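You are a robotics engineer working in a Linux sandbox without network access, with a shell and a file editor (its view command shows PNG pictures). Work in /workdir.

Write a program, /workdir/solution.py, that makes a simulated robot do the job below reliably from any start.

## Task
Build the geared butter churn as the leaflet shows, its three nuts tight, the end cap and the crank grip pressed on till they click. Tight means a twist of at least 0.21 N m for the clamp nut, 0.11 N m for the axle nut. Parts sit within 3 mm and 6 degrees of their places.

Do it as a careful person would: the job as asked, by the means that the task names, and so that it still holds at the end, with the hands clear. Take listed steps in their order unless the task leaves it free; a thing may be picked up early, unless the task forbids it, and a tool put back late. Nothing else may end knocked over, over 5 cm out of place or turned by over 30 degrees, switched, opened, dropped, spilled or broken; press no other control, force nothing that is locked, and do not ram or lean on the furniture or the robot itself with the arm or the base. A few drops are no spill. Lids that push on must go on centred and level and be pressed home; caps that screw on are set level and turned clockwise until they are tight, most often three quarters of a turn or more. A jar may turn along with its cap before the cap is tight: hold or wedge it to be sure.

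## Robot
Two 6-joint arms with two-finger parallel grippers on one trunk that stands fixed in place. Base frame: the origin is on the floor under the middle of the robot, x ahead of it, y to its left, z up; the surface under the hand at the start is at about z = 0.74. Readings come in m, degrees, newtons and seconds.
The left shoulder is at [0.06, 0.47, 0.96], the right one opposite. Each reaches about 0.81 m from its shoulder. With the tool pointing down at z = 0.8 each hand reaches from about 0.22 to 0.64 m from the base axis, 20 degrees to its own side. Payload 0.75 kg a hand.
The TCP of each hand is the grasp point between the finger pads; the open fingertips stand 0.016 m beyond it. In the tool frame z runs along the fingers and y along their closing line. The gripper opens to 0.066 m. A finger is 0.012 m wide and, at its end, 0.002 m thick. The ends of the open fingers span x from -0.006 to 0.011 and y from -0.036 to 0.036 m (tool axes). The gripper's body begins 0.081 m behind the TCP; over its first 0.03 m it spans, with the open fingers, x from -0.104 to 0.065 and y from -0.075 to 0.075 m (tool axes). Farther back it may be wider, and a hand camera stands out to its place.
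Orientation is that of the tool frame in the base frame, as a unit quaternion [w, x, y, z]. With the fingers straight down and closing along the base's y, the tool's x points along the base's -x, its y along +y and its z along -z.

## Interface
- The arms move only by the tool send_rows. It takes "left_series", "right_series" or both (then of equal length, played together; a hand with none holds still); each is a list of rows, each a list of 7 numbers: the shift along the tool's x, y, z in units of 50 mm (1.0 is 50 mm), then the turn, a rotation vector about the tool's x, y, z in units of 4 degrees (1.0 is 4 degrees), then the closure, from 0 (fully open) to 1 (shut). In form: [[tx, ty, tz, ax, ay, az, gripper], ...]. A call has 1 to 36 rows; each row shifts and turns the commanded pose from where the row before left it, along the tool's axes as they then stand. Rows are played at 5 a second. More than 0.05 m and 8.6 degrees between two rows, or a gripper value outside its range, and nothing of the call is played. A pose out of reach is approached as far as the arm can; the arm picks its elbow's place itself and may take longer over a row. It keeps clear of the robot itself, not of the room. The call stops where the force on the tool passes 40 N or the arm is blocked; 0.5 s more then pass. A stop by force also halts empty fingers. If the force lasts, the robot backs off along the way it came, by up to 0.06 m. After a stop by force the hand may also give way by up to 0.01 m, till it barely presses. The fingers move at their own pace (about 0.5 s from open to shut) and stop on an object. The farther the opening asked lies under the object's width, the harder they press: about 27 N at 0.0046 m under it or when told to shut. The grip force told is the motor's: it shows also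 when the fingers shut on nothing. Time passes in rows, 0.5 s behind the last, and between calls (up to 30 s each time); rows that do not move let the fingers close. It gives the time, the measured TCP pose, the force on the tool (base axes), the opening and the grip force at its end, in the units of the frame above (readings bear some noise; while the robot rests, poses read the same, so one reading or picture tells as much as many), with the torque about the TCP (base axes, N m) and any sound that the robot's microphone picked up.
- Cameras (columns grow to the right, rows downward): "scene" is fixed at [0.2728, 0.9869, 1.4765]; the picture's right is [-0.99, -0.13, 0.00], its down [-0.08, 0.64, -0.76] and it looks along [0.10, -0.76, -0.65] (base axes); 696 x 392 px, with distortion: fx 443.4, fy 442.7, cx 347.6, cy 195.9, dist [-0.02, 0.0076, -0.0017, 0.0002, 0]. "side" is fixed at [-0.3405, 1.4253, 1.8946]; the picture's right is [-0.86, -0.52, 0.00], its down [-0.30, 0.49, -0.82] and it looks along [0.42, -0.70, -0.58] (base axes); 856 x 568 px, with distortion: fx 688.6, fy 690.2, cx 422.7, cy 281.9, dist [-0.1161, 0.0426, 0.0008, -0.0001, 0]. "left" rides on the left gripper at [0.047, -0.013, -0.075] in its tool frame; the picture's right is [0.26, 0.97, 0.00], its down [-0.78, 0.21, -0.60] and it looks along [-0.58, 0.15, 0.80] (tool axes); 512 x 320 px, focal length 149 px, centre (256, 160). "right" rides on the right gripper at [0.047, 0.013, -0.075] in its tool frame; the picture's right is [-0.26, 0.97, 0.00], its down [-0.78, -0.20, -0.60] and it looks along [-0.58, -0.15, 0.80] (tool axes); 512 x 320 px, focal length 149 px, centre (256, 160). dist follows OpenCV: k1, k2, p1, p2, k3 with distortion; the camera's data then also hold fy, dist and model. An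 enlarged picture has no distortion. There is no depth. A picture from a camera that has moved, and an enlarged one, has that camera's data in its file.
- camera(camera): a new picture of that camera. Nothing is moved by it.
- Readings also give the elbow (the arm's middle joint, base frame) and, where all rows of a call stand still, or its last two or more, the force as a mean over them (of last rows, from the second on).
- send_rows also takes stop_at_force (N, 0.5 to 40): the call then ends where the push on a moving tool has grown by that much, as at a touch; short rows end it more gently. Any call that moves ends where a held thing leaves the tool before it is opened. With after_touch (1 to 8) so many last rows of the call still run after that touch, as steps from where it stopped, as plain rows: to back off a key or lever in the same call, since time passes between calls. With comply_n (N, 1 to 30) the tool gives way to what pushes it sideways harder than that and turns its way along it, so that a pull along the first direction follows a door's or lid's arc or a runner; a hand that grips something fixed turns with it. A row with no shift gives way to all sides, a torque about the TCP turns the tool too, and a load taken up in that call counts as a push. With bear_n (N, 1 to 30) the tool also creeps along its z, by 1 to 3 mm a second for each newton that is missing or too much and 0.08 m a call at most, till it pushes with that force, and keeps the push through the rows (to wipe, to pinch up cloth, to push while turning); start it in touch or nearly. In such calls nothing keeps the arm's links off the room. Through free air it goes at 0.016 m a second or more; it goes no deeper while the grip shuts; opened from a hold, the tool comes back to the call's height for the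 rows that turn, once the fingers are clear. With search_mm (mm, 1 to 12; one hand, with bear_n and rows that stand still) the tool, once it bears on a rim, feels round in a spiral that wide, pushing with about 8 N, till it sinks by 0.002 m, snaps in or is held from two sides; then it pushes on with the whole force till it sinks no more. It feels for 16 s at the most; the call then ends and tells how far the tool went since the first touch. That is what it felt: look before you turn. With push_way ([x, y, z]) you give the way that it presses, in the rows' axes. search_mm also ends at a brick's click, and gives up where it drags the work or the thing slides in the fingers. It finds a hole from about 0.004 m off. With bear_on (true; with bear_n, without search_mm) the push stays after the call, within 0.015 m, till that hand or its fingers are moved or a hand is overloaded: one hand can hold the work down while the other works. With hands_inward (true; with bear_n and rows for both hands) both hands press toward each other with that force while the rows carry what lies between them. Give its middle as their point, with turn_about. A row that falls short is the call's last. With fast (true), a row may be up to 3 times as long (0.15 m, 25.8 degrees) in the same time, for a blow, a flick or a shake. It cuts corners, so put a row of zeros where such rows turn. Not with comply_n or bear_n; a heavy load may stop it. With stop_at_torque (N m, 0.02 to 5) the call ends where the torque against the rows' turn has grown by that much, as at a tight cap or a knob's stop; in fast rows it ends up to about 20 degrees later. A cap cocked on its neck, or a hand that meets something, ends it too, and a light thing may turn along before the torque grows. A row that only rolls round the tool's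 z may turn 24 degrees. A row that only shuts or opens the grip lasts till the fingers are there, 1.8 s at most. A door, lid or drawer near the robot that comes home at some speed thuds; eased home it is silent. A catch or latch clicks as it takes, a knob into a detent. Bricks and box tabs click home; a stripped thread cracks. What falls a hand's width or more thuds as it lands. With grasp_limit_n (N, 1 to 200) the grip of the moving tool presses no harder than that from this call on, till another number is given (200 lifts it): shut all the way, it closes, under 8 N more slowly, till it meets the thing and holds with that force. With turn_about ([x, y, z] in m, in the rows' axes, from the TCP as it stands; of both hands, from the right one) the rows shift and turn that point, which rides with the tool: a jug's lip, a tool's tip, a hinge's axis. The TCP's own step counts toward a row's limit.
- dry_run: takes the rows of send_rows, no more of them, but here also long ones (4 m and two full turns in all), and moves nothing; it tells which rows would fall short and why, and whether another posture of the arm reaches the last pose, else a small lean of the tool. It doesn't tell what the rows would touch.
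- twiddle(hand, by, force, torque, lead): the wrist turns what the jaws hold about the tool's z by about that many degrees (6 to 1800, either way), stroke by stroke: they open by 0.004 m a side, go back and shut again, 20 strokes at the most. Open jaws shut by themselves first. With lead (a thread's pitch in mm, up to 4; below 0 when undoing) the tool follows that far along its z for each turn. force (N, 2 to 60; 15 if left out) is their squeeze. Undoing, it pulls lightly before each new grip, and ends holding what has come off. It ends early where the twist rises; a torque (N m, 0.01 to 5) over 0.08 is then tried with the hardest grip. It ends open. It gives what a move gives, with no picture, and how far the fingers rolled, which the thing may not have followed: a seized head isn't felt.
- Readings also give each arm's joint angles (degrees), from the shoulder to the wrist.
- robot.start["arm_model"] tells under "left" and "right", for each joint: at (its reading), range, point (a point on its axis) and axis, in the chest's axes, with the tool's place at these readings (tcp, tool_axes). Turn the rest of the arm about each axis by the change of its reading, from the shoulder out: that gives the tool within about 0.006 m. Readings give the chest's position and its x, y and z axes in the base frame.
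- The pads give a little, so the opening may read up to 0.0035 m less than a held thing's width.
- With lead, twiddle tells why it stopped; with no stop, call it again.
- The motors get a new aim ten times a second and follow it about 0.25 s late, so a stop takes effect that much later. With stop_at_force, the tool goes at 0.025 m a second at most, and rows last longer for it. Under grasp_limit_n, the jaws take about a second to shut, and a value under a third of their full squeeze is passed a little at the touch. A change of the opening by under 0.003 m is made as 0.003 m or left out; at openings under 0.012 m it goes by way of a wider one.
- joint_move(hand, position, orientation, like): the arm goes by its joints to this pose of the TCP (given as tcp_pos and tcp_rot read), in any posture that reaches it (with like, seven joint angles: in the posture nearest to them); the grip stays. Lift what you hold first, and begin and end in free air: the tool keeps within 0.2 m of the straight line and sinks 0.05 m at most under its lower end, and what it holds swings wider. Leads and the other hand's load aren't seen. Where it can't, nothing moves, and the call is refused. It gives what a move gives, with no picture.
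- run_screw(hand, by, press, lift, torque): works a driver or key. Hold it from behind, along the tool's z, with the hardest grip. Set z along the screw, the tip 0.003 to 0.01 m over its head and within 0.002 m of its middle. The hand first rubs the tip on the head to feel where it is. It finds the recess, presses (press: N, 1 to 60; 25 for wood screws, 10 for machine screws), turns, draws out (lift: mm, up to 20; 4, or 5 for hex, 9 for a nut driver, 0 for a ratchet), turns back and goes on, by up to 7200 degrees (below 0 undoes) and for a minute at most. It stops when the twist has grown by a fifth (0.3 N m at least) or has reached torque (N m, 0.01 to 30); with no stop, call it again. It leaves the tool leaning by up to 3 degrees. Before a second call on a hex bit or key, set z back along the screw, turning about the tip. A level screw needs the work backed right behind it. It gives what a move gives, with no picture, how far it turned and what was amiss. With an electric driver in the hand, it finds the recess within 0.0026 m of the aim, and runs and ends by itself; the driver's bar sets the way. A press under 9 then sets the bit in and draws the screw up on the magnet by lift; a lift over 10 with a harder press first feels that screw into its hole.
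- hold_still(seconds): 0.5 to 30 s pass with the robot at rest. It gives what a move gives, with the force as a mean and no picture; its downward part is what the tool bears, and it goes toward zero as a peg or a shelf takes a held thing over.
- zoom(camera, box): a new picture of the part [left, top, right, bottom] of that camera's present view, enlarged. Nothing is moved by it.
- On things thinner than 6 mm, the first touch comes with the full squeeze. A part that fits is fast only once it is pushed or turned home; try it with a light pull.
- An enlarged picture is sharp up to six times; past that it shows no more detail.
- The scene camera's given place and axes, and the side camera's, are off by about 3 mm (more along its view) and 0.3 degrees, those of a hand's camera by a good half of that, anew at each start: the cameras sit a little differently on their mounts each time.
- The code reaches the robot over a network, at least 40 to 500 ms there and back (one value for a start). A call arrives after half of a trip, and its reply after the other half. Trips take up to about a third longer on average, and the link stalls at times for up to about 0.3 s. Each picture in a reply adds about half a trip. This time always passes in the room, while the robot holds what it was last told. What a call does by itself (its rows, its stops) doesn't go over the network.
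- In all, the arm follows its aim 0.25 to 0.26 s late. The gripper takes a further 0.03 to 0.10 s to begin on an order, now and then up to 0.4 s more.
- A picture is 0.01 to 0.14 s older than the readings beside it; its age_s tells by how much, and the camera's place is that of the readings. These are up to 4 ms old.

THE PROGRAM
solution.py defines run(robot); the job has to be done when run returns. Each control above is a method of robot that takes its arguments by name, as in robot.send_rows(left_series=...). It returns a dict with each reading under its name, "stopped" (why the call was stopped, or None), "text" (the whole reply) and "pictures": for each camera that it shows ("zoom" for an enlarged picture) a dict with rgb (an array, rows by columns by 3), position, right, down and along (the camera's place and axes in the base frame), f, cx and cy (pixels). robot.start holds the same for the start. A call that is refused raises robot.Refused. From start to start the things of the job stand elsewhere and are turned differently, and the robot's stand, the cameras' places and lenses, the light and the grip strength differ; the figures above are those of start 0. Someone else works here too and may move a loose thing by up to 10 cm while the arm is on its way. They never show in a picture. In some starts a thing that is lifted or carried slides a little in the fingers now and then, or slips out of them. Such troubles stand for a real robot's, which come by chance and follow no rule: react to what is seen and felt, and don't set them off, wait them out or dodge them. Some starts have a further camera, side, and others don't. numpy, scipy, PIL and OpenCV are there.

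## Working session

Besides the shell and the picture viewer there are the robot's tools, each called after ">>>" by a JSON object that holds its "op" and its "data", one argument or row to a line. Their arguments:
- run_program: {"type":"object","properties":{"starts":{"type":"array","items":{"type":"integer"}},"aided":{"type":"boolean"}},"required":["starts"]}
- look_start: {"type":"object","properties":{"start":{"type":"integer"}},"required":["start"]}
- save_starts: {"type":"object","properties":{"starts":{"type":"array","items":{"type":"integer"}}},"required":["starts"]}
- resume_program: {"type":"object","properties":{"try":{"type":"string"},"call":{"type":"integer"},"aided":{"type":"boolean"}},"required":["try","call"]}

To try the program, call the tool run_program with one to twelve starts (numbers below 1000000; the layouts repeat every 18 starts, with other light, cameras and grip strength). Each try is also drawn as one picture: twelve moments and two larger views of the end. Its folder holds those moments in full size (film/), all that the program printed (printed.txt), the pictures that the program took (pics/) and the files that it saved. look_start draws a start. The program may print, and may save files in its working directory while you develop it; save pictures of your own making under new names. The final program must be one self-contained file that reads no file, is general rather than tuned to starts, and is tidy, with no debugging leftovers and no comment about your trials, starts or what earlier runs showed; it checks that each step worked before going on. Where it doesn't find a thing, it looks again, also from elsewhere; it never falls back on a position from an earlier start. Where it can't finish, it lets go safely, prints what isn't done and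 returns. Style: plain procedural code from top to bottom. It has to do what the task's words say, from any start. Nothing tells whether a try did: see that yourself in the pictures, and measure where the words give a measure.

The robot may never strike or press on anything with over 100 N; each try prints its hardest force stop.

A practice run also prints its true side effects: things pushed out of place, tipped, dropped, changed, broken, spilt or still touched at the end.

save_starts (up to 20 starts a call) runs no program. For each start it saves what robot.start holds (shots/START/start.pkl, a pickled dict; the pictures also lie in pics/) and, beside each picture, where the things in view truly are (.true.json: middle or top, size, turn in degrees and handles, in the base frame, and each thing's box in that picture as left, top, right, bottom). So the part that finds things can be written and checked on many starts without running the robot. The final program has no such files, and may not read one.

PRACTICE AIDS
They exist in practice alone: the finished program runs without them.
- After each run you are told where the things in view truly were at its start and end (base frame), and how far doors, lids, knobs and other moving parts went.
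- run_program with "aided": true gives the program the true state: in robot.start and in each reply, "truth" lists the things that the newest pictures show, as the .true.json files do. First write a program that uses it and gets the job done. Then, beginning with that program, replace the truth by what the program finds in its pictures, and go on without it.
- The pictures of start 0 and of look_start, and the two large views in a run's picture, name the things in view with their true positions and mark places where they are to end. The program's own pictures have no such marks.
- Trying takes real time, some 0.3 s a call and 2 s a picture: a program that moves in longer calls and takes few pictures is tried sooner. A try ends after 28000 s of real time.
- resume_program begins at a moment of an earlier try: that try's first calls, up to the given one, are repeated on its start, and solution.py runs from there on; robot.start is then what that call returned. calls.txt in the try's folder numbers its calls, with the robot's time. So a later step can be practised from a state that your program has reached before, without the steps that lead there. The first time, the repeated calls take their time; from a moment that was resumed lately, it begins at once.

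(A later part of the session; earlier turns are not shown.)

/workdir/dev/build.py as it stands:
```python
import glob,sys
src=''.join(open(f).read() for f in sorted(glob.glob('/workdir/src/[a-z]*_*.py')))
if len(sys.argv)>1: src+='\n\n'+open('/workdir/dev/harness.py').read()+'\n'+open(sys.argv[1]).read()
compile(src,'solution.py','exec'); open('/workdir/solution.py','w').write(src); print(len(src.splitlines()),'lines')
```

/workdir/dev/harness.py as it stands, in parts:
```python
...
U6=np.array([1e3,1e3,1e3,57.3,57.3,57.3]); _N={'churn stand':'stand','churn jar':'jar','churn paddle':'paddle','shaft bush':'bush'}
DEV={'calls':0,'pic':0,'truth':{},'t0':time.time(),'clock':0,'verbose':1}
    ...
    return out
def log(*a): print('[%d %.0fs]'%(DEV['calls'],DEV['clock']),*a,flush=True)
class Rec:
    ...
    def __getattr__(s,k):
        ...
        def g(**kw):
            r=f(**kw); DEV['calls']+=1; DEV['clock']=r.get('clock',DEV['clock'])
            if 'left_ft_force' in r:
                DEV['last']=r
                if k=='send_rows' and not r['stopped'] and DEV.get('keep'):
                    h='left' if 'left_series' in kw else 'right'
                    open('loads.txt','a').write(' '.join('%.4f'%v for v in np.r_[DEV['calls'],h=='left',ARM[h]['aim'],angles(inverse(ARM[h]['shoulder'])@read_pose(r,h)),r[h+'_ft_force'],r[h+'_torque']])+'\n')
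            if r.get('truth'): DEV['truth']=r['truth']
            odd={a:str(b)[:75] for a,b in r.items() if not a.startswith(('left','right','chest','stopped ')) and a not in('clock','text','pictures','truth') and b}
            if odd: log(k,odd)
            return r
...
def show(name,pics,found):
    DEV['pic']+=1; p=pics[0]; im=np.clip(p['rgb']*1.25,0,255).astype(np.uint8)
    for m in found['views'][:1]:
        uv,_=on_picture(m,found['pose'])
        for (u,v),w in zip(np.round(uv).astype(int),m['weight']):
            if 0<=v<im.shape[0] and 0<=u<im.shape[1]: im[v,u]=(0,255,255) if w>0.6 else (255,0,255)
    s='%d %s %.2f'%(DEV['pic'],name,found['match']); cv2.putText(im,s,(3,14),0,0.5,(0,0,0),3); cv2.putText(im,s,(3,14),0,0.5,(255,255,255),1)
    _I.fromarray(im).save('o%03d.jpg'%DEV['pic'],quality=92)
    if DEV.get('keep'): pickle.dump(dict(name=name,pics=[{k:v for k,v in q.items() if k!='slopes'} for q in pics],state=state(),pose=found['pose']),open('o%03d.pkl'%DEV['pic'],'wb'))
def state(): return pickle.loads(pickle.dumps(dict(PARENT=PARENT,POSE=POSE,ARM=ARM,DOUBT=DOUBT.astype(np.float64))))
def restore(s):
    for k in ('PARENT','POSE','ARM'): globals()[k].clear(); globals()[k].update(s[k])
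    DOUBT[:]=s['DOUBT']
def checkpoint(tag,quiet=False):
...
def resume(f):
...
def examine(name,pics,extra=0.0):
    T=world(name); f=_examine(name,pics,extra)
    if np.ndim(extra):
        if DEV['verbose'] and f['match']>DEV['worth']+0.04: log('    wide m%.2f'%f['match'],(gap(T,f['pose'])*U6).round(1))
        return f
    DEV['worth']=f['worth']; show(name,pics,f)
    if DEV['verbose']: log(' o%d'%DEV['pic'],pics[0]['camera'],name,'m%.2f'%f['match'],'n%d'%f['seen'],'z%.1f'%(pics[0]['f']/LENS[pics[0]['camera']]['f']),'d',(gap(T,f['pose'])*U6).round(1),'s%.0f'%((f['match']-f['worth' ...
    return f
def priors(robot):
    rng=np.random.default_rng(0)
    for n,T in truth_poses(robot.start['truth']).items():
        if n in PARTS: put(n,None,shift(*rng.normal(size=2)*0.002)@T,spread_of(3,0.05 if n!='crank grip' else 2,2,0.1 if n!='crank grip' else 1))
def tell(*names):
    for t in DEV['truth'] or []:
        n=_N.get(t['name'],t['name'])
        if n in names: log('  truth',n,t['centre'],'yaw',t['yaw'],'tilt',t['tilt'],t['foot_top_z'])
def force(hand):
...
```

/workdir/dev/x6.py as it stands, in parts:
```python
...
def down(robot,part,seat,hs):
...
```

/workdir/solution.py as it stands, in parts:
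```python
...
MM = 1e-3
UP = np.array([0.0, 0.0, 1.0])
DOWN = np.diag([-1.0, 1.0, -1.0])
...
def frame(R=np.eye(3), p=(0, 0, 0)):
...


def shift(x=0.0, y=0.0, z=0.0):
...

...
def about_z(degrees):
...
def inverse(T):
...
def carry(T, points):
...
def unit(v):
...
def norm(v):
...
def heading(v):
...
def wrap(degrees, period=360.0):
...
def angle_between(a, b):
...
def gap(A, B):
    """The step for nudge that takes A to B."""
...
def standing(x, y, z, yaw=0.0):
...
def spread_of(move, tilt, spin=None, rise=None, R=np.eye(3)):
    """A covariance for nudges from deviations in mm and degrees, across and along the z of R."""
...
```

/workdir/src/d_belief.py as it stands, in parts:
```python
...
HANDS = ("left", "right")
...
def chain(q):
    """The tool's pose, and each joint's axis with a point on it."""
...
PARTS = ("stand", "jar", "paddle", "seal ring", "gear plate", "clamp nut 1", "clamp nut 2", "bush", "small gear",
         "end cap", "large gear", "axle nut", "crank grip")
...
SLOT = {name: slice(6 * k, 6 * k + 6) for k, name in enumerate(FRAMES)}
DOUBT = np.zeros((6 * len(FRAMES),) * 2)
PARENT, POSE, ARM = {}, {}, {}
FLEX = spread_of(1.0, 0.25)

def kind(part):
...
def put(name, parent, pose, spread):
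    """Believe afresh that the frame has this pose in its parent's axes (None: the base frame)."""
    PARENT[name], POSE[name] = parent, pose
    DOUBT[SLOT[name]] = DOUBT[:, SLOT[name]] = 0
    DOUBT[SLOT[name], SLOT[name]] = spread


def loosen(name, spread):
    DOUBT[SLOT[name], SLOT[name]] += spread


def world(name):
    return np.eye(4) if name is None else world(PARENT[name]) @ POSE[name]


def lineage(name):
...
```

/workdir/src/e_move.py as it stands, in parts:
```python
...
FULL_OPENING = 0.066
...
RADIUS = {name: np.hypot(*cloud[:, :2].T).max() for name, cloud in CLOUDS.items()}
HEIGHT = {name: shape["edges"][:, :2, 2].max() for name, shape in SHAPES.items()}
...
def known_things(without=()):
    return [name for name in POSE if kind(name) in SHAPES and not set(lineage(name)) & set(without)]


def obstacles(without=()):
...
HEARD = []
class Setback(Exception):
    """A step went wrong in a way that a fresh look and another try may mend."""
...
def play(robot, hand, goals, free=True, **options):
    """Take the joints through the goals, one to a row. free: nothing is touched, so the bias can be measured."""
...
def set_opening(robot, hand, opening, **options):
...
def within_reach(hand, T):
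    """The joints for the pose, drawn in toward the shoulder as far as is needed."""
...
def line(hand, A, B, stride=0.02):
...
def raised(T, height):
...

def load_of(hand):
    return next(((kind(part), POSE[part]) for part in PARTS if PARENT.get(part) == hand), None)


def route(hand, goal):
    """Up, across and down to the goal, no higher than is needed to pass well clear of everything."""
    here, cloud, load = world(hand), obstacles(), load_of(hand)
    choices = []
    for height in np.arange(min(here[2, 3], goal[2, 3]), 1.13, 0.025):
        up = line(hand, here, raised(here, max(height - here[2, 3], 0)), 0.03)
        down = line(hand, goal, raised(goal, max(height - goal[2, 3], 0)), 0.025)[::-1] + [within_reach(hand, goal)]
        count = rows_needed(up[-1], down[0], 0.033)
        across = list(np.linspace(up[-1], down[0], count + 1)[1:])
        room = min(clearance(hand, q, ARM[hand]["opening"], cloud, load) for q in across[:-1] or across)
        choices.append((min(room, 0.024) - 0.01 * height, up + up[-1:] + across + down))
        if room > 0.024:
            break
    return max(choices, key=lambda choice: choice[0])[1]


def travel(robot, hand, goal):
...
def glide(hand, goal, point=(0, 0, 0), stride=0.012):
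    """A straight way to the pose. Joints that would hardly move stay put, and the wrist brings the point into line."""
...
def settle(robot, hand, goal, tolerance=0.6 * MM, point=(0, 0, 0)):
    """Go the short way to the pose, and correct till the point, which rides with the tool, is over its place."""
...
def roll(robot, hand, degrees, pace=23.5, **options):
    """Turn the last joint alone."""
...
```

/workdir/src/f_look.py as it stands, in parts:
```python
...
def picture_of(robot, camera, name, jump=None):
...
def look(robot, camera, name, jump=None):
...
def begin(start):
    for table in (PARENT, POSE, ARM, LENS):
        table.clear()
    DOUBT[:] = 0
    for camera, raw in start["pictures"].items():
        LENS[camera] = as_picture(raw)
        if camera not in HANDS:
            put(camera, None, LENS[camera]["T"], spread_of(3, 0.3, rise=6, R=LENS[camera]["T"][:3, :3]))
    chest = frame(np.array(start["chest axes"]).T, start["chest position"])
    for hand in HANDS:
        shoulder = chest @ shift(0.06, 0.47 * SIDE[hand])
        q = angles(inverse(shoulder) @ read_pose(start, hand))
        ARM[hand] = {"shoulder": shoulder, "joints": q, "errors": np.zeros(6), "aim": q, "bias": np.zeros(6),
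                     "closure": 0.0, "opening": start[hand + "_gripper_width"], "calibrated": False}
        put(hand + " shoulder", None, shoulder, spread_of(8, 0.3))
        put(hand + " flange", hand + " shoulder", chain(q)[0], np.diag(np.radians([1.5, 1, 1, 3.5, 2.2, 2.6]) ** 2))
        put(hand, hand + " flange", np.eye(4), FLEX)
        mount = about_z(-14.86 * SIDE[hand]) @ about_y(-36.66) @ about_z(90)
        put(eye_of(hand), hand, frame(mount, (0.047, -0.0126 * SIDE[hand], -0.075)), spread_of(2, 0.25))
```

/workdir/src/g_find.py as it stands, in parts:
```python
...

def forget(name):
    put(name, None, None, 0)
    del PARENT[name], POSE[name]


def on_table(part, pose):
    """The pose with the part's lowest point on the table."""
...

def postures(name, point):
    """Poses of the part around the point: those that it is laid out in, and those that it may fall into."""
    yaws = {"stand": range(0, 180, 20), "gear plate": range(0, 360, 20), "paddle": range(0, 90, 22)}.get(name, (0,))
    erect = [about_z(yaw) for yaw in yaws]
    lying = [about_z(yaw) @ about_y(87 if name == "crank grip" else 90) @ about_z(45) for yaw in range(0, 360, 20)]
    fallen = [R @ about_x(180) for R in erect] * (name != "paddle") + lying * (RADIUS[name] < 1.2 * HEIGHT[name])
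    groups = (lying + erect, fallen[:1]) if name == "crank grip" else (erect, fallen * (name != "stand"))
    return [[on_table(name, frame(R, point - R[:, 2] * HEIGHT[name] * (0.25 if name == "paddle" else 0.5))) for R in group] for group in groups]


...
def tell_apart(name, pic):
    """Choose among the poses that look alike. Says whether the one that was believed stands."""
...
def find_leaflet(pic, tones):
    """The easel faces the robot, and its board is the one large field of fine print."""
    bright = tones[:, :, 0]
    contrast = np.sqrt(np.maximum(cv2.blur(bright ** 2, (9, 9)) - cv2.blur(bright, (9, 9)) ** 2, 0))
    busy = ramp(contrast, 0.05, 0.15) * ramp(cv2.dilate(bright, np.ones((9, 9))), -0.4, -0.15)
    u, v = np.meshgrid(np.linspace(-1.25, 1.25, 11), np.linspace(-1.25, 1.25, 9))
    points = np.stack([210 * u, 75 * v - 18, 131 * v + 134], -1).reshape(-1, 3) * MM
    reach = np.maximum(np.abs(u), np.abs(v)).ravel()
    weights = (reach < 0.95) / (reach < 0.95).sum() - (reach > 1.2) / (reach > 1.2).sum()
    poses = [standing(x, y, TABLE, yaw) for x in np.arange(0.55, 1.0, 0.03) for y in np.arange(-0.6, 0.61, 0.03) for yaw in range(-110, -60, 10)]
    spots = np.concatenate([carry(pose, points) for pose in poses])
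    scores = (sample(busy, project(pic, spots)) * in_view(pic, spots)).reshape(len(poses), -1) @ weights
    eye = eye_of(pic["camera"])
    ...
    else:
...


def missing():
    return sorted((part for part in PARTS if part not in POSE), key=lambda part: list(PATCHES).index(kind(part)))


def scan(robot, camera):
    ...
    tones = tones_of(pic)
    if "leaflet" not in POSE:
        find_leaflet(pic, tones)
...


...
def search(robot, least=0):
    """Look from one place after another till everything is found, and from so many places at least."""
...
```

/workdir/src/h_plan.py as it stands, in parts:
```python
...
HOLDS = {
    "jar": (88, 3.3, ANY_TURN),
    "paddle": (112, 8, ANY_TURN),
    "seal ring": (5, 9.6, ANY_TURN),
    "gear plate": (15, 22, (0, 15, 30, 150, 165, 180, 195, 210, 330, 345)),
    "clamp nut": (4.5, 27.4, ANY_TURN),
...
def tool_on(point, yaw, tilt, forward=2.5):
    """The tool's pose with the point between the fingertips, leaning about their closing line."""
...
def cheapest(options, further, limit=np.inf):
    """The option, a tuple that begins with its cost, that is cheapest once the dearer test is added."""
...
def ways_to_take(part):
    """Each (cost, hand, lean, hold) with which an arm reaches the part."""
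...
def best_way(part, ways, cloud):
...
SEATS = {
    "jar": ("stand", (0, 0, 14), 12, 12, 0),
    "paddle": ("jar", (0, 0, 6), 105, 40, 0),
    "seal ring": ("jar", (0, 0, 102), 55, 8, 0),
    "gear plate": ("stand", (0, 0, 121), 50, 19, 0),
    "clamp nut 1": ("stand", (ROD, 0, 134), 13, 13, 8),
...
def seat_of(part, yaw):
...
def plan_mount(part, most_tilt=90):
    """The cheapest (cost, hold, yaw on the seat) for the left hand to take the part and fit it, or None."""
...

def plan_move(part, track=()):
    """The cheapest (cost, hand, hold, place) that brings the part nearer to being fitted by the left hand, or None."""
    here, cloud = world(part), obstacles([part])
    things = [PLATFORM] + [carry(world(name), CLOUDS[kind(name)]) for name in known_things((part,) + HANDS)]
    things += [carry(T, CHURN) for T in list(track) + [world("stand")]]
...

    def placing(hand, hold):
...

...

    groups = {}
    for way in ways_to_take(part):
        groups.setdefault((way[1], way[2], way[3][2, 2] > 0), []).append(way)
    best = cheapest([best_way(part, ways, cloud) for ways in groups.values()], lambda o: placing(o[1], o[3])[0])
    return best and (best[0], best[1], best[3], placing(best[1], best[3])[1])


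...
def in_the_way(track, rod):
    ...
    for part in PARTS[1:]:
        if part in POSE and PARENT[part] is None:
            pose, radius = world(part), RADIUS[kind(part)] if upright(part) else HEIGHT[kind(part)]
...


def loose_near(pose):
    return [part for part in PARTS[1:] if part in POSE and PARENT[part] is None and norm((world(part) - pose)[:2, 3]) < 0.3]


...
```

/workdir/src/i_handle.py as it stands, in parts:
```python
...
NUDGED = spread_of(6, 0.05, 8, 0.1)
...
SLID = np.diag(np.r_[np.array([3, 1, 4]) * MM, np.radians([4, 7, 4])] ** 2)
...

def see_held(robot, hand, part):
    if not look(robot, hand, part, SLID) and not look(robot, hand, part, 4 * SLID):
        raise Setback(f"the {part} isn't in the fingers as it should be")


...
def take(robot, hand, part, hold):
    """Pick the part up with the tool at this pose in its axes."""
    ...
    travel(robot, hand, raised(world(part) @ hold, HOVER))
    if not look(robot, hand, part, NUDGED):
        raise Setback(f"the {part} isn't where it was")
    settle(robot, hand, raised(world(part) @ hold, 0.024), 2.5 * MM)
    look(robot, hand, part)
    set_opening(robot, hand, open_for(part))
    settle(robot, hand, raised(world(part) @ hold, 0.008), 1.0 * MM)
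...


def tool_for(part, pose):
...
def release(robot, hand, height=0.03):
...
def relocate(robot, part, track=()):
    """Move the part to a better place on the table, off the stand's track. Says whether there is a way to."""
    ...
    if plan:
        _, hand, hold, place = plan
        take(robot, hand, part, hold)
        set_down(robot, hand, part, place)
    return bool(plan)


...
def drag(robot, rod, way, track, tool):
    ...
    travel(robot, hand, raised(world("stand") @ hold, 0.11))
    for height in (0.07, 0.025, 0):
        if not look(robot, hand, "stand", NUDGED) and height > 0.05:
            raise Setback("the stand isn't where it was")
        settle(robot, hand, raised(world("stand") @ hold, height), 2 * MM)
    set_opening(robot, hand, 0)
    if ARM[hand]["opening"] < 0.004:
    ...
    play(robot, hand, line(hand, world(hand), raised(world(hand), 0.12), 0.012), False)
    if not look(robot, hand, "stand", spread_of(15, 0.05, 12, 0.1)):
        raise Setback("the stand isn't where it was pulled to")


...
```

```bash
cd /workdir; python3 - <<'E'
def sub(p,a,b,n=1):
    p='/workdir/src/'+p; s=open(p).read(); assert s.count(a)>=1,(p,a); open(p,'w').write(s.replace(a,b) if n==0 else s.replace(a,b,n))
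# lost things stay in the tree
sub('d_belief.py','PARENT, POSE, ARM = {}, {}, {}\n','PARENT, POSE, ARM, LOST = {}, {}, {}, set()\n')
sub('d_belief.py','''    DOUBT[SLOT[name], SLOT[name]] = spread


def loosen''','''    DOUBT[SLOT[name], SLOT[name]] = spread
    LOST.discard(name)


def forget(name):
    put(name, None, world(name), 0)
    LOST.add(name)


def loosen''')
sub('g_find.py','''def forget(name):
    put(name, None, None, 0)
    del PARENT[name], POSE[name]


''','')
sub('e_move.py','not set(lineage(name)) & set(without)]','not set(lineage(name)) & (LOST | set(without))]')
sub('e_move.py','''def load_of(hand):
    return next(((kind(part), POSE[part]) for part in PARTS if PARENT.get(part) == hand), None)
''','''def held_by(hand):
    return next((part for part in PARTS if PARENT[part] == hand), None)
''')
sub('e_move.py','''    here, cloud, load = world(hand), obstacles(), load_of(hand)
''','''    here, cloud, part = world(hand), obstacles(), held_by(hand)
    load = part and (kind(part), POSE[part])
''')
sub('f_look.py','''    DOUBT[:] = 0
''','''    DOUBT[:] = 0
    for name in PARTS + ("leaflet",):
        put(name, None, np.eye(4), 0)
        forget(name)
''')
sub('g_find.py','if part not in POSE)','if part in LOST)')
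sub('g_find.py','if "leaflet" not in POSE:','if "leaflet" in LOST:')
sub('g_find.py','for yaw in range(-110, -60, 10)]','for yaw in range(-120, -55, 10)]')
sub('g_find.py','''def postures(name, point):''','''def postures(part, point):''')
sub('g_find.py','''    yaws = {"stand": range(0, 180, 20), "gear plate": range(0, 360, 20), "paddle": range(0, 90, 22)}.get(name, (0,))
    erect = [about_z(yaw) for yaw in yaws]''','''    name = kind(part)
    yaws = {"stand": range(-80, 100, 20), "gear plate": range(0, 360, 20), "paddle": range(0, 90, 22)}.get(name, (0,))
    erect = [about_z(heading(POSE[part][:3, 0]) + yaw) for yaw in yaws]''')
sub('g_find.py','postures(name, point)','postures(part, point)')
sub('h_plan.py','''        if part in POSE and PARENT[part] is None:''','''        if PARENT[part] is None:''')
sub('h_plan.py','''if part in POSE and PARENT[part] is None and''','''if PARENT[part] is None and''')
sub('h_plan.py','''def plan_move(part, track=()):
    """The cheapest (cost, hand, hold, place) that brings the part nearer to being fitted by the left hand, or None."""
''','''def plan_move(part, track=()):
    """The cheapest (cost, hand, hold, place) that brings the part nearer to being fitted by the left hand, or None.
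    A part that is in a hand already keeps its hold."""
''')
sub('h_plan.py','''    groups = {}
    for way in ways_to_take(part):
        groups.setdefault((way[1], way[2], way[3][2, 2] > 0), []).append(way)
    best = cheapest([best_way(part, ways, cloud) for ways in groups.values()], lambda o: placing(o[1], o[3])[0])
''','''    groups = {}
    for way in ways_to_take(part):
        groups.setdefault((way[1], way[2], way[3][2, 2] > 0), []).append(way)
    holds = [(0, PARENT[part], 0, inverse(POSE[part]))] if PARENT[part] in HANDS else [best_way(part, ways, cloud) for ways in groups.values()]
    best = cheapest(holds, lambda o: placing(o[1], o[3])[0])
''')
sub('i_handle.py','''def see_held(robot, hand, part):
    if not look''','''def gripping(hand, part):
    return ARM[hand]["opening"] > min(0.5 * HOLDS[kind(part)][1], 6) * MM


def see_held(robot, hand, part):
    if not gripping(hand, part):
        raise Setback(f"the {part} isn't in the fingers")
    if not look''')
sub('i_handle.py','''    if not look(robot, hand, part, NUDGED):
        raise Setback(f"the {part} isn't where it was")
    settle(robot, hand, raised(world(part) @ hold, 0.024), 2.5 * MM)
    look(robot, hand, part)
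''','''    planned = world(part)
    expect(robot, hand, part, NUDGED, "isn't where it was")
    if not tell_apart(part, picture_of(robot, hand, part)) and part == "large gear" or norm(gap(planned, world(part))[:3]) > 0.02:
        raise Setback(f"the {part} lies otherwise than it seemed")
    hold = inverse(world(part)) @ frame((planned @ hold)[:3, :3], (planned @ hold)[:3, 3] + gap(planned, world(part))[:3]) \\
        if part == "small gear" else hold
    settle(robot, hand, raised(world(part) @ hold, 0.024), 2.5 * MM)
    look(robot, hand, part)
''')
sub('i_handle.py','''    if not look(robot, hand, part, NUDGED):
        raise Setback(f"the {part} isn't where it was set down")
''','''    expect(robot, hand, part, NUDGED, "isn't where it was set down")
''')
sub('i_handle.py','''def gripping(''','''def expect(robot, hand, part, jump, complaint):
    """Look at the part where it should be. If it isn't there, it counts as lost."""
    if not look(robot, hand, part, jump):
        forget(part)
        raise Setback(f"the {part} {complaint}")


def gripping(''')
sub('i_handle.py','''    for height in (0.07, 0.025, 0):
        if not look(robot, hand, "stand", NUDGED) and height > 0.05:
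            raise Setback("the stand isn't where it was")
        settle(robot, hand, raised(world("stand") @ hold, height), 2 * MM)
''','''    expect(robot, hand, "stand", NUDGED, "isn't where it was")
    if norm(gap(track[0], world("stand"))[:3]) > 0.02:
        raise Setback("the stand has been moved")
    for height in (0.07, 0.025, 0):
        settle(robot, hand, raised(world("stand") @ hold, height), 2 * MM)
        look(robot, hand, "stand")
''')
sub('i_handle.py','''    if not look(robot, hand, "stand", spread_of(15, 0.05, 12, 0.1)):
        raise Setback("the stand isn't where it was pulled to")
''','''    expect(robot, hand, "stand", spread_of(15, 0.05, 12, 0.1), "isn't where it was pulled to")
''')
sub('i_handle.py','''        _, hand, hold, place = plan
        take(robot, hand, part, hold)
''','''        _, hand, hold, place = plan
        if PARENT[part] != hand:
            take(robot, hand, part, hold)
''')
E
cat > src/j_mount.py <<'E'


# ---------------------------------------------------------------- fitting parts together

SEATED = spread_of(0.7, 0.4, 2, 0.5)
SPUN = spread_of(0.02, 0.02, 3)
STIFFNESS = np.array([0.75, 4.3, 4.3, 0.18, 0.65, 0.18])
TRIES = ((0, 0, 0), (0, 0, 1), (1, 0, -1), (-1, 0, 2), (0, 1, -2), (0, -1, 3), (1.4, 1.4, -3), (-1.4, -1.4, 4), (1.4, -1.4, -4), (-1.4, 1.4, 5))
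WRIGGLES = {"jar": 2, "seal ring": 2, "gear plate": 0.7, "paddle": 8, "large gear": 6}
LANDMARKS = {"paddle": ("stand",), "seal ring": ("stand",), "gear plate": ("paddle",), "clamp nut": ("gear plate",),
             "bush": ("paddle",), "small gear": ("bush", "gear plate"), "end cap": ("small gear", "gear plate"),
             "large gear": ("small gear",), "axle nut": ("large gear",), "crank grip": ("gear plate",)}


def fetch(robot, part):
    """Get the part into the left hand, by way of better places if need be. Gives the yaw planned for it on its seat."""
    for count in range(4):
        plan = plan_mount(part, 90 if count > 1 else 38 if part == "jar" else 20)
        if plan and (plan[0] < 4 or count > 1) or not relocate(robot, part):
            break
    plan = plan or plan_mount(part)
    if not plan:
        raise Setback(f"the {part} can't be taken in a way that lets it be fitted")
    take(robot, "left", part, plan[1])
    return plan[2]


def over_seat(part, seat, height):
    """The tool's pose that holds the part so many mm over its seat."""
    return tool_for(part, world(SEATS[part][0]) @ seat @ shift(z=height * MM))


def off_seat(part):
    """Where the part is from its seat, in mm."""
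    return (inverse(world(SEATS[part][0])) @ world(part))[:3, 3] / MM - SEATS[part][1]


def height_over(part):
    return off_seat(part)[2]


def seat_under(part):
    return seat_of(part, heading((inverse(world(SEATS[part][0])) @ world(part))[:3, 0]))


def look_over(robot, part):
    """See the held part and what it is to go on."""
    see_held(robot, "left", part)
    if part in ("axle nut", "crank grip"):
        loosen("large gear", SPUN)
    return [look(robot, "left", name) for name in LANDMARKS.get(kind(part), ()) + (SEATS[part][0],)]


def meshing(yaw):
    """The large gear's yaw on the plate, near the given one, that puts its teeth into the small gear's gaps."""
    small = heading((inverse(world("gear plate")) @ world("small gear"))[:3, 0])
    return yaw + wrap(-90 + 180 / 28 - (small - 90) * 12 / 28 - yaw, 360 / 28)


def bear(robot, poses, point, force):
    """Take the left tool through the poses while it pushes straight down at the point, which rides with it."""
    tool, axes, points = chain(ARM["left"]["joints"] + ARM["left"]["errors"])
    lead = np.cross(axes, carry(tool, point) - points) @ (-force * UP) / STIFFNESS
    return play(robot, "left", [within_reach("left", T) + lead for T in poses], False)["stopped"]


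def relax(robot, hand):
    play(robot, hand, [ARM[hand]["joints"]], False)


def wriggle(robot, part, seat, force):
    """Push the held part down and twist it to and fro. Gives how far it sank."""
    height, twist = height_over(part), WRIGGLES.get(part, 14)
    poses = [over_seat(part, seat @ frame(about_z(twist * k)), height - 0.5) for k in (0, 0.5, 1, 0.5, 0, -0.5, -1, -0.5, 0)]
    bear(robot, poses, POSE[part][:3, 3], force)
    return height - height_over(part)


def lower(robot, part, seat, top):
    """Let the held part down from this height as far as it goes."""
    _, _, _, entry, rest = SEATS[part]
    for aim in np.r_[np.arange(top - 2, rest - 1, -5), rest - 2.5]:
        if aim < height_over(part) and play(robot, "left", glide("left", over_seat(part, seat, aim), POSE[part][:3, 3]), False)["stopped"]:
            return
        if height_over(part) > max(aim + 4, rest + 1) and wriggle(robot, part, seat, 6) < 1.2:
            if height_over(part) > entry - 3 or height_over(part) < rest + 1.5 or wriggle(robot, part, seat, 11) < 1.2:
                return


def insert(robot, part, yaw):
    """Bring the held part over its seat and lower it there. Where it catches, lift it, look and try a little aside."""
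    _, _, clear, entry, rest = SEATS[part]
    seat = seat_of(part, yaw)
    above = over_seat(part, seat, clear + 20)
    travel(robot, "left", shift(*unit(above[:3, 0] * (-1, -1, 0)) * (0.02 if RADIUS[kind(part)] < 0.04 else 0)) @ above)
    if not any(look_over(robot, part)):
        forget("stand")
        raise Setback(f"the place for the {part} isn't seen")
    settle(robot, "left", over_seat(part, seat, clear + 12), 1.5 * MM, POSE[part][:3, 3])
    height = entry
    for x, y, twist in TRIES:
        look_over(robot, part)
        seat = seat_of(part, {"small gear": yaw + 9 * twist, "large gear": meshing(yaw) + 1.4 * twist}.get(part, yaw))
        seat = shift(x * MM, y * MM) @ seat if height > entry - 6 else seat
        settle(robot, "left", over_seat(part, seat, height + 4), 0.6 * MM, POSE[part][:3, 3])
        lower(robot, part, seat, height)
        height = height_over(part)
        if height < rest + 2:
            return
        if part in ("small gear", "large gear"):
            loosen("paddle", SPUN)
        play(robot, "left", glide("left", raised(world("left"), 0.005)), False)
    raise Setback(f"the {part} doesn't go on")


def let_go(robot, part):
    """Leave the held part on its seat, and see how it sits."""
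    relax(robot, "left")
    put(part, SEATS[part][0], raised(seat_under(part), SEATS[part][4] * MM), SEATED)
    release(robot, "left")
    inspect(robot, part)


def inspect(robot, part):
    """Look at a part on the churn, from other sides too if need be. If it isn't seen there, it counts as lost."""
    jump, top = spread_of(1.5, 3, 5, 3), carry(world(part), (0, 0, HEIGHT[kind(part)]))
    if look(robot, "left", part, jump):
        return
    set_opening(robot, "left", FULL_OPENING)
    for side in (0, 80, -80):
        yaw = heading(top - ARM["left"]["shoulder"][:3, 3]) + side
        travel(robot, "left", frame(about_z(yaw) @ DOWN, np.r_[top[:2] - about_z(yaw)[:2, 0] * 0.015, max(top[2] + 0.06, 0.96)]))
        look(robot, "left", "stand")
        if look(robot, "left", part, jump) or look(robot, "left", part, 9 * jump):
            return
    forget(part)


def on_seat(part):
    """Whether the part is on its seat, or for a nut at least on its thread."""
    off = off_seat(part)
    return PARENT[part] == SEATS[part][0] and norm(off[:2]) < 2.4 and -2.8 < off[2] < SEATS[part][4] + 2.4 \
        and angle_between(POSE[part][:3, 2], UP) < (10 if "nut" in part else 4.5)


def confirm(part):
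    if not on_seat(part):
        raise Setback(f"the {part} doesn't sit as it should")


def mount(robot, part):
    if not on_seat(part):
        insert(robot, part, fetch(robot, part))
        let_go(robot, part)
        confirm(part)


# ---------------------------------------------------------------- pressing on

CLICKED = set()


def clicked(part, since):
    if any("snap" in sound or "click" in sound for sound in HEARD[since:]):
        CLICKED.add(part)
    return part in CLICKED


def press_with_fingertips(robot, part):
    """Shut the fingers and push on the part's top, harder and harder till it clicks."""
    since, tip = len(HEARD), np.array([3.6, 0, 16]) * MM
    R = about_z(heading(-world("left")[:3, 0])) @ DOWN

    def touching(height):
        return frame(R, carry(world(part), (0, 0, HEIGHT[part] + height)) - R @ tip)

    travel(robot, "left", touching(0.03))
    look(robot, "left", part, spread_of(1.5, 2, 2, 1))
    set_opening(robot, "left", 0)
    settle(robot, "left", touching(0.005), 0.6 * MM, tip)
    play(robot, "left", glide("left", touching(-0.002), tip), False)
    for force in (8, 13, 18, 23, 27, 31, 35, 38):
        sunk = (touching(0) - world("left"))[2, 3]
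        if clicked(part, since) or sunk > 0.007 or bear(robot, [touching(-sunk)] * 2, tip, force):
            break
    clicked(part, since)
    relax(robot, "left")
    play(robot, "left", line("left", world("left"), raised(world("left"), 0.035), 0.008), False)
    set_opening(robot, "left", 0.04)
    inspect(robot, part)


def press_on(robot, part):
    if not on_seat(part):
        CLICKED.discard(part)
        yaw, since = fetch(robot, part), len(HEARD)
        insert(robot, part, yaw)
        for force in (8, 11, 14, 17):
            if not clicked(part, since):
                bear(robot, [over_seat(part, seat_under(part), height_over(part))] * 2, POSE[part][:3, 3], force)
        clicked(part, since)
        let_go(robot, part)
        confirm(part)
    if part not in CLICKED:
        press_with_fingertips(robot, part)
        confirm(part)
    if part not in CLICKED:
        raise Setback(f"the {part} doesn't click")
    if part == "end cap":
        loosen("paddle", 4 * SPUN)
        look(robot, "left", "small gear")


# ---------------------------------------------------------------- screwing

# For each kind of nut: its thread's pitch (mm), the twist at which it is tight (N m), the twist that a degree
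# more may add by then, and the squeeze (N) to begin tightening with.
THREADS = {"clamp nut": (1.25, 0.21, 0.03, 30), "axle nut": (1.0, 0.11, 0.08, 17)}
STROKE = 150


def open_around(robot, part):
    set_opening(robot, "left", (HOLDS[kind(part)][1] + 9) * MM)


def on_nut(part, yaw):
    nut = world(PARENT[part]) @ standing(*POSE[part][:3, 3])
    return nut @ tool_on((0, 0, 4 * MM), yaw - heading(nut[:3, 0]), 0, 1.0)


def grip_nut(robot, part, start, squeeze):
    """Open, roll the wrist to its start, centre on the nut and grip it."""
    open_around(robot, part)
    yaw = heading(world(part)[:3, 3] - ARM["left"]["shoulder"][:3, 3]) - start
    if norm((world(part) - world("left"))[:2, 3]) > 0.008:
        travel(robot, "left", raised(on_nut(part, yaw), 0.03))
        look(robot, "left", "gear plate")
    roll(robot, "left", start - ARM["left"]["joints"][5])
    loosen(part, spread_of(0.05, 0.1, 1, 0.5))
    if not look(robot, "left", part, spread_of(1.5, 3, 1, 2)):
        release(robot, "left")
        inspect(robot, part)
        raise Setback(f"the {part} isn't seen on its thread")
    if (world("left") - on_nut(part, yaw))[2, 3] > 0.012:
        settle(robot, "left", raised(on_nut(part, heading(-world("left")[:3, 0])), 0.012), 1.0 * MM)
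        look(robot, "left", part)
    settle(robot, "left", on_nut(part, heading(-world("left")[:3, 0])), 0.8 * MM)
    set_opening(robot, "left", 0, grasp_limit_n=squeeze)


def run_down(robot, part, height):
    """Turn the nut with a light grip till it is so many mm over its seat, or meets the seat."""
    for _ in range(16):
        grip_nut(robot, part, -STROKE, 10)
        before, pitch = ARM["left"]["joints"][5], THREADS[kind(part)][0]
        wanted = np.clip((height_over(part) - height) / pitch * 360, 10, STROKE - before)
        stopped = roll(robot, "left", wanted, stop_at_torque=0.09)["stopped"]
        POSE[part] = raised(POSE[part], (before - ARM["left"]["joints"][5]) / 360 * pitch * MM)
        if height_over(part) < height + 0.3 or stopped and height_over(part) < 2.5:
            return
    release(robot, "left")
    raise Setback(f"the {part} doesn't run down its thread")


def start_nut(robot, part, height):
    """Put the nut on and run it most of the way down. One clamp nut alone on its seat would lever the plate up."""
    mount(robot, part)
    run_down(robot, part, height)
    release(robot, "left")


def twist_reading(robot, degrees):
    reply = roll(robot, "left", degrees)
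    return float(np.array(reply["left_torque"]) @ -world("left")[:3, 2])


def tighten(robot, part):
    """Turn the nut in small steps till the twist, less what the idle wrist reads, is well over what is asked."""
    _, needed, rise, squeeze = THREADS[kind(part)]
    mount(robot, part)
    run_down(robot, part, -2.5)
    open_around(robot, part)
    roll(robot, "left", -90 - ARM["left"]["joints"][5])
    idle = np.mean([twist_reading(robot, 3) for _ in range(9)][1:])
    for count in range(8):
        grip_nut(robot, part, -70, squeeze + 5 * count)
        twists, goal, end = [0.5 * needed] * 2, max(1.4 - 0.08 * count, 1.15) * needed + 0.02, 20
        while ARM["left"]["joints"][5] < end and np.mean(twists[-2:]) < goal:
            twists.append(twist_reading(robot, np.clip((goal - max(twists[-2:])) / rise, 0.8, 7)) - idle)
            end = 140 if np.mean(twists[-4:]) < 0.6 * needed else min(end, ARM["left"]["joints"][5] + 45)
        relax(robot, "left")
        if np.mean(twists[-2:]) >= goal:
            release(robot, "left")
            inspect(robot, part)
            if on_seat(part) and height_over(part) < 3:
                return
            raise Setback(f"the {part} binds before its seat")
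    release(robot, "left")
    raise Setback(f"the {part} doesn't get tight")
E
cat > src/k_main.py <<'E'


# ---------------------------------------------------------------- the job

STEPS = (
    ("the stand within reach", bring_stand),
    ("the jar in the stand", mount, "jar"),
    ("the paddle in the jar", mount, "paddle"),
    ("the seal ring on the jar", mount, "seal ring"),
    ("the gear plate on the rods", mount, "gear plate"),
    ("the first clamp nut on its rod", start_nut, "clamp nut 1", 2.5),
    ("the second clamp nut on its rod", start_nut, "clamp nut 2", 1.2),
    ("the first clamp nut tight", tighten, "clamp nut 1"),
    ("the second clamp nut tight", tighten, "clamp nut 2"),
    ("the bush in the plate", mount, "bush"),
    ("the small gear on the shaft", mount, "small gear"),
    ("the end cap clicked on", press_on, "end cap"),
    ("the large gear on the axle", mount, "large gear"),
    ("the axle nut on and tight", tighten, "axle nut"),
    ("the crank grip clicked on", press_on, "crank grip"),
)


def rise(robot, hand, height):
    for _ in range(3):
        if world(hand)[2, 3] < height - 0.01:
            play(robot, hand, line(hand, world(hand), raised(world(hand), height - world(hand)[2, 3]), 0.01), False)


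def free_hand(robot, hand):
    """Put down what the hand holds, or account for what it has lost, and leave it open above the work."""
    part = held_by(hand)
    set_opening(robot, hand, 0 if part else min(ARM[hand]["opening"] + 0.012, FULL_OPENING))
    if part and not gripping(hand, part):
        over = hand == "left" and norm(off_seat(part)[:2]) < 25
        forget(part)
        set_opening(robot, hand, 0.03)
        rise(robot, hand, min(world(hand)[2, 3] + 0.05, 1.0))
        if over:
            put(part, SEATS[part][0], raised(seat_under(part), SEATS[part][4] * MM), SEATED)
            inspect(robot, part)
    elif part:
        over = norm(off_seat(part)[:2]) < 25
        rise(robot, hand, world(hand)[2, 3] + (max(SEATS[part][2] + 12 - height_over(part), 0) * MM if over else 0.02))
        look(robot, hand, part, 4 * SLID)
        if not relocate(robot, part):
            raise Setback(f"there is no place to put the {part} down")
    rise(robot, hand, 0.97)


def recover(robot):
    for hand in HANDS:
        free_hand(robot, hand)
    search(robot)


def persevere(robot, step, *arguments):
    """Do the step. After a setback free the hands, find what is lost and try again. Says whether it got done."""
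    for count in range(8):
        try:
            if count:
                recover(robot)
            step(robot, *arguments)
            return True
        except (Setback, robot.Refused) as setback:
            print("Setback:", setback)
    return False


def withdraw(robot):
    for hand in HANDS:
        persevere(robot, free_hand, hand)
        persevere(robot, park, hand)


def run(robot):
    begin(robot.start)
    done = 0
    if persevere(robot, search, 2):
        while done < len(STEPS) and persevere(robot, *STEPS[done][1:]):
            done += 1
    withdraw(robot)
    for step in STEPS[done:]:
        print("Not done:", step[0])
E
python3 - <<'E'
p='/workdir/dev/harness.py'; s=open(p).read()
s=s.replace("dict(PARENT=PARENT,POSE=POSE,ARM=ARM,DOUBT=DOUBT.astype(np.float64))","dict(PARENT=PARENT,POSE=POSE,ARM=ARM,LOST=LOST,CLICKED=CLICKED,DOUBT=DOUBT.astype(np.float32),step=DEV.get('step'))")
s=s.replace("for k in ('PARENT','POSE','ARM'):","for k in ('PARENT','POSE','ARM','LOST','CLICKED'):")
s=s.replace("    DOUBT[:]=s['DOUBT']","    DOUBT[:]=s['DOUBT']; DEV['step']=s.get('step')")
s=s.replace("DOUBT.astype(np.float32)","DOUBT.copy()")
s=s.replace("if DEV.get('keep'): pickle.dump(dict(name=name","if DEV.get('keep',0)>1 or found['match']<0.45: pickle.dump(dict(name=name")
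s=s.replace("if k=='send_rows' and not r['stopped'] and DEV.get('keep'):","if k=='send_rows' and not r['stopped'] and DEV.get('loads'):")
s=s.replace("if DEV['verbose']: log(' o%d'","(log if DEV['verbose'] else vlog)(' o%d'")
s=s.replace("if DEV['verbose'] and f['match']>DEV['worth']+0.04: log(","if f['match']>DEV['worth']+0.04: vlog(")
s=s.replace("""def log(*a): print('[%d %.0fs]'%(DEV['calls'],DEV['clock']),*a,flush=True)""","""def vlog(*a):
    with open('v.txt','a') as f: print('[%d %.0fs]'%(DEV['calls'],DEV['clock']),*a,file=f)
def log(*a): print('[%d %.0fs]'%(DEV['calls'],DEV['clock']),*a,flush=True); vlog(*a)""")
s=s.replace("if odd: log(k,odd)","if odd: (vlog if 'torque grew' in str(odd) else log)(k,odd)")
s=s[:s.index('def priors')]+s[s.index('def tell('):]
s=s.replace("if n in names: log('  truth'","if n in names: vlog('  truth'")
open(p,'w').write(s)
E
cat > dev/xbase.py <<'E'
def spy(name,after=None):
    f=globals()[name]
    def g(*a,**k):
        r=f(*a,**k); after(r,*a); return r
    globals()[name]=g
def tl(T): return angle_between(T[:3,2],-UP)*(1 if T[2,0]<0.01 else -1)
def verr(part):
    L=[t for t in DEV['truth'] or [] if _N.get(t['name'],t['name'])==kind(part)]
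    if not L: return ''
    T=world(part); c=carry(T,(0,9*MM*(part=='gear plate'),HEIGHT[kind(part)]/2)); t=min(L,key=lambda t:norm(c-t['centre']))
    return 'err %s yaw %.0f/%.0f tilt %.0f/%.0f'%(((c-t['centre'])*1e3).round(),heading(T[:3,0]),t['yaw'],angle_between(T[:3,2],UP),t['tilt'])
spy('lower',lambda r,robot,part,seat,top: log('lower',part,'from %.1f'%top,(gap(world(SEATS[part][0])@seat,world(part))*U6).round(1),force('left')))
spy('wriggle',lambda r,robot,part,seat,f: vlog('  wriggle %d sank %.1f'%(f,r),off_seat(part).round(1),force('left')))
spy('bear',lambda r,robot,poses,point,f: len(poses)<3 and log('  bear %d z %.1f'%(f,world('left')[2,3]*1e3),force('left')))
spy('take',lambda r,robot,hand,part,hold: log('took',hand,part,'tilt %.0f'%tl(world(hand)),'in hand',(gap(inverse(hold),POSE[part])*U6).round(1),'w%.1f'%(ARM[hand]['opening']*1e3)))
spy('set_down',lambda r,robot,hand,part,place: log('set down',part,(gap(place,world(part))*U6).round(1),(world(part)[:2,3]*1e3).round(),verr(part)))
spy('drag',lambda r,robot,rod,way,track,tool: log('dragged',way,'%d mm'%(15*len(track)-15),(gap(track[-1],world('stand'))*U6).round(1),(world('stand')[:2,3]*1e3).round(),verr('stand')))
spy('inspect',lambda r,robot,part: (log('seated',part,off_seat(part).round(1),'%.1f deg'%angle_between(POSE[part][:3,2],UP),part in LOST and 'LOST' or '',verr(part)),tell(kind(part))))
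spy('run_down',lambda r,robot,part,h: log('run down',part,'%.1f'%height_over(part)))
spy('grip_nut',lambda r,robot,part,*a: (vlog('nut',off_seat(part).round(1),force('left')),tell(kind(part))))
spy('twist_reading',lambda r,robot,d: (print('%.0f'%(100*r),end=' '),vlog('   twist %.1f %.2f'%(d,r))))
spy('identify',lambda r,robot,camera,part,point: vlog('identify',camera,part,(point[:2]*1e3).round(),r and verr(part),DEV['fits']) or DEV.update(fits=''))
spy('search',lambda r,robot,*a: a and [vlog(' at',p,(world(p)[:2,3]*1e3).round(),verr(p)) for p in PARTS] and log('surveyed',[p for p in LOST]))
spy('scan',lambda r,robot,camera: log('scan',camera,'missing',missing()))
DEV['fits']=''
_fit=fit
def fit(shape,pose,pics,*a,**k):
    f=_fit(shape,pose,pics,*a,**k)
    if sys._getframe(1).f_code.co_name in('identify','<listcomp>'):
        DEV['fits']+=' %.0f'%(100*f['match'])
        if f['match']>0.4: show('id',pics,f)
    return f
_persevere=persevere
def persevere(robot,step,*a):
    names=[s[1:] for s in STEPS]
    if (step,)+a in names: DEV['step']=names.index((step,)+a); checkpoint('step%d'%DEV['step'],True); log('STEP',DEV['step'],*a,'real %.0f'%(time.time()-DEV['t0']))
    return _persevere(robot,step,*a)
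_recover=recover
def recover(robot): checkpoint('rec%d'%DEV['calls'],True); log('RECOVER'); _recover(robot)
_run=run
def go(robot,f=None,last=99,mend=False):
    robot=Rec(robot); DEV['verbose']=0
    if f is None and last==99: return _run(robot)
    if f: resume(f)
    else: begin(robot.start); persevere(robot,search,2); DEV['step']=0
    if mend: recover(robot)
    for s in STEPS[DEV['step']:last+1]:
        if not persevere(robot,*s[1:]): break
    if last>=14: withdraw(robot)
E
cat > dev/mk.sh <<'E'
#!/bin/bash
# usage: mk.sh 'go(robot, ...)'
cd /workdir; (cat dev/xbase.py; cat dev/extra.py 2>/dev/null; echo "def run(robot): ${1:-go(robot)}") > /tmp/x.py; python3 dev/build.py /tmp/x.py
E
chmod +x dev/mk.sh; dev/mk.sh 'go(robot,last=-1)'; python3 -m pyflakes solution.py 2>&1 | head
```

```text
2167 lines
python3.13: No module named pyflakes
```

>>> {"op": "run_program", "data": {
  "starts": [19,20],
  "aided": true
}}

```text
start 19: the program crashed; ended at 0 s after 1 calls; force stops 0; side effects: none; picture: runs/031_start19/film.png
truly, at the start (base frame, m): churn stand middle [0.568, 0.074, 0.814], turned -91.0 degrees; churn jar middle [0.543, 0.241, 0.795], turned -84.0 degrees; churn paddle middle [0.65, 0.438, 0.816], turned 60.0 degrees; seal ring middle [0.371, 0.239, 0.746], turned -112.0 degrees; gear plate middle [0.559, -0.162, 0.771], turned -63.0 degrees; shaft bush middle [0.53, 0.46, 0.748], turned 180.0 degrees; small gear middle [0.396, -0.321, 0.749], turned -39.0 degrees; large gear middle [0.348, -0.062, 0.754], turned 109.0 degrees; clamp nut middle [0.429, 0.139, 0.748], turned 13.0 degrees; clamp nut middle [0.411, 0.051, 0.748], turned -166.0 degrees; axle nut middle [0.507, -0.308, 0.748], turned 65.0 degrees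; end cap middle [0.535, 0.377, 0.747], turned 42.0 degrees; crank grip middle [0.401, -0.425, 0.751], turned 51.0 degrees
truly, at the end (base frame, m): churn stand middle [0.568, 0.074, 0.814], turned -91.0 degrees; churn jar middle [0.543, 0.241, 0.795], turned -84.0 degrees; churn paddle middle [0.65, 0.438, 0.816], turned 60.0 degrees; seal ring middle [0.371, 0.239, 0.746], turned -112.0 degrees; gear plate middle [0.559, -0.162, 0.771], turned -63.0 degrees; shaft bush middle [0.53, 0.46, 0.748], turned 180.0 degrees; small gear middle [0.396, -0.321, 0.749], turned -39.0 degrees; large gear middle [0.348, -0.062, 0.754], turned 109.0 degrees; clamp nut middle [0.429, 0.139, 0.748], turned 13.0 degrees; clamp nut middle [0.411, 0.051, 0.748], turned -166.0 degrees; axle nut middle [0.507, -0.308, 0.748], turned 65.0 degrees; end cap middle [0.535, 0.377, 0.747], turned 42.0 degrees; crank grip middle [0.401, -0.425, 0.751], turned 51.0 degrees
Traceback (most recent call last):
  File "solution.py", line 2167, in run
    def run(robot): go(robot,last=-1)
                    ~~^^^^^^^^^^^^^^^
  File "solution.py", line 2162, in go
    else: begin(robot.start); persevere(robot,search,2); DEV['step']=0
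                              ~~~~~~~~~^^^^^^^^^^^^^^^^
  File "solution.py", line 2154, in persevere
    return _persevere(robot,step,*a)
  File "solution.py", line 2019, in persevere
    step(robot, *arguments)
    ~~~~^^^^^^^^^^^^^^^^^^^
  File "solution.py", line 2121, in g
    r=f(*a,**k); after(r,*a); return r
  File "solution.py", line 1174, in search
    scan(robot, camera)
    ~~~~^^^^^^^^^^^^^^^
  File "solution.py", line 2121, in g
    r=f(*a,**k); after(r,*a); return r
  File "solution.py", line 1146, in scan
    any(identify(robot, camera, part, point) for _, point in hints(pic, tones, free, kind(part)))
    ~~~^^^^^^^^^^^^^^^^^^^^^^^^^^^^^^^^^^^^^^^^^^^^^^^^^^^^^^^^^^^^^^^^^^^^^^^^^^^^^^^^^^^^^^^^^^
  File "solution.py", line 1146, in <genexpr>
    any(identify(robot, camera, part, point) for _, point in hints(pic, tones, free, kind(part)))
        ~~~~~~~~^^^^^^^^^^^^^^^^^^^^^^^^^^^^
  File "solution.py", line 2121, in g
    r=f(*a,**k); after(r,*a); return r
  File "solution.py", line 1091, in identify
    usual, fallen = postures(part, point)
                    ~~~~~~~~^^^^^^^^^^^^^
  File "solution.py", line 1059, in postures
    fallen = [R @ about_x(180) for R in erect] * (name != "paddle") + lying * (RADIUS[name] < 1.2 * HEIGHT[name])
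                                                                      ~~~~~~^~~~~~~~~~~~~~~~~~~~~~~~~~~~~~~~~~~~~
TypeError: can't multiply sequence by non-int of type 'numpy.bool'

start 20: the program crashed; ended at 0 s after 1 calls; force stops 0; side effects: none; picture: runs/031_start20/film.png
truly, at the start (base frame, m): churn stand middle [0.444, 0.188, 0.814], turned 86.0 degrees; churn jar middle [0.66, 0.293, 0.795], turned -86.0 degrees; churn paddle middle [0.386, 0.534, 0.816], turned -48.0 degrees; seal ring middle [0.41, 0.393, 0.746], turned -87.0 degrees; gear plate middle [0.46, -0.035, 0.771], turned -99.0 degrees; shaft bush middle [0.316, 0.158, 0.748], turned 41.0 degrees; small gear middle [0.311, 0.082, 0.749], turned -93.0 degrees; large gear middle [0.287, -0.061, 0.754], turned -178.0 degrees; clamp nut middle [0.566, 0.047, 0.748], turned -6.0 degrees; clamp nut middle [0.624, 0.118, 0.748], turned -112.0 degrees; axle nut middle [0.458, -0.25, 0.748], turned 89.0 degrees; end cap middle [0.606, 0.443, 0.747], turned 135.0 degrees; crank grip middle [0.475, -0.192, 0.751], turned 78.0 degrees
truly, at the end (base frame, m): churn stand middle [0.444, 0.188, 0.814], turned 86.0 degrees; churn jar middle [0.66, 0.293, 0.795], turned -86.0 degrees; churn paddle middle [0.386, 0.534, 0.816], turned -48.0 degrees; seal ring middle [0.41, 0.393, 0.746], turned -87.0 degrees; gear plate middle [0.46, -0.035, 0.771], turned -99.0 degrees; shaft bush middle [0.316, 0.158, 0.748], turned 41.0 degrees; small gear middle [0.311, 0.082, 0.749], turned -93.0 degrees; large gear middle [0.287, -0.061, 0.754], turned -178.0 degrees; clamp nut middle [0.566, 0.047, 0.748], turned -6.0 degrees; clamp nut middle [0.624, 0.118, 0.748], turned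 -112.0 degrees; axle nut middle [0.458, -0.25, 0.748], turned 89.0 degrees; end cap middle [0.606, 0.443, 0.747], turned 135.0 degrees; crank grip middle [0.475, -0.192, 0.751], turned 78.0 degrees
Traceback (most recent call last):
  File "solution.py", line 2167, in run
    def run(robot): go(robot,last=-1)
                    ~~^^^^^^^^^^^^^^^
  File "solution.py", line 2162, in go
    else: begin(robot.start); persevere(robot,search,2); DEV['step']=0
                              ~~~~~~~~~^^^^^^^^^^^^^^^^
  File "solution.py", line 2154, in persevere
    return _persevere(robot,step,*a)
  File "solution.py", line 2019, in persevere
    step(robot, *arguments)
    ~~~~^^^^^^^^^^^^^^^^^^^
  File "solution.py", line 2121, in g
    r=f(*a,**k); after(r,*a); return r
  File "solution.py", line 1174, in search
    scan(robot, camera)
    ~~~~^^^^^^^^^^^^^^^
  File "solution.py", line 2121, in g
    r=f(*a,**k); after(r,*a); return r
  File "solution.py", line 1146, in scan
    any(identify(robot, camera, part, point) for _, point in hints(pic, tones, free, kind(part)))
    ~~~^^^^^^^^^^^^^^^^^^^^^^^^^^^^^^^^^^^^^^^^^^^^^^^^^^^^^^^^^^^^^^^^^^^^^^^^^^^^^^^^^^^^^^^^^^
  File "solution.py", line 1146, in <genexpr>
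    any(identify(robot, camera, part, point) for _, point in hints(pic, tones, free, kind(part)))
        ~~~~~~~~^^^^^^^^^^^^^^^^^^^^^^^^^^^^
  File "solution.py", line 2121, in g
    r=f(*a,**k); after(r,*a); return r
  File "solution.py", line 1091, in identify
    usual, fallen = postures(part, point)
                    ~~~~~~~~^^^^^^^^^^^^^
  File "solution.py", line 1059, in postures
    fallen = [R @ about_x(180) for R in erect] * (name != "paddle") + lying * (RADIUS[name] < 1.2 * HEIGHT[name])
                                                                      ~~~~~~^~~~~~~~~~~~~~~~~~~~~~~~~~~~~~~~~~~~~
TypeError: can't multiply sequence by non-int of type 'numpy.bool'
```

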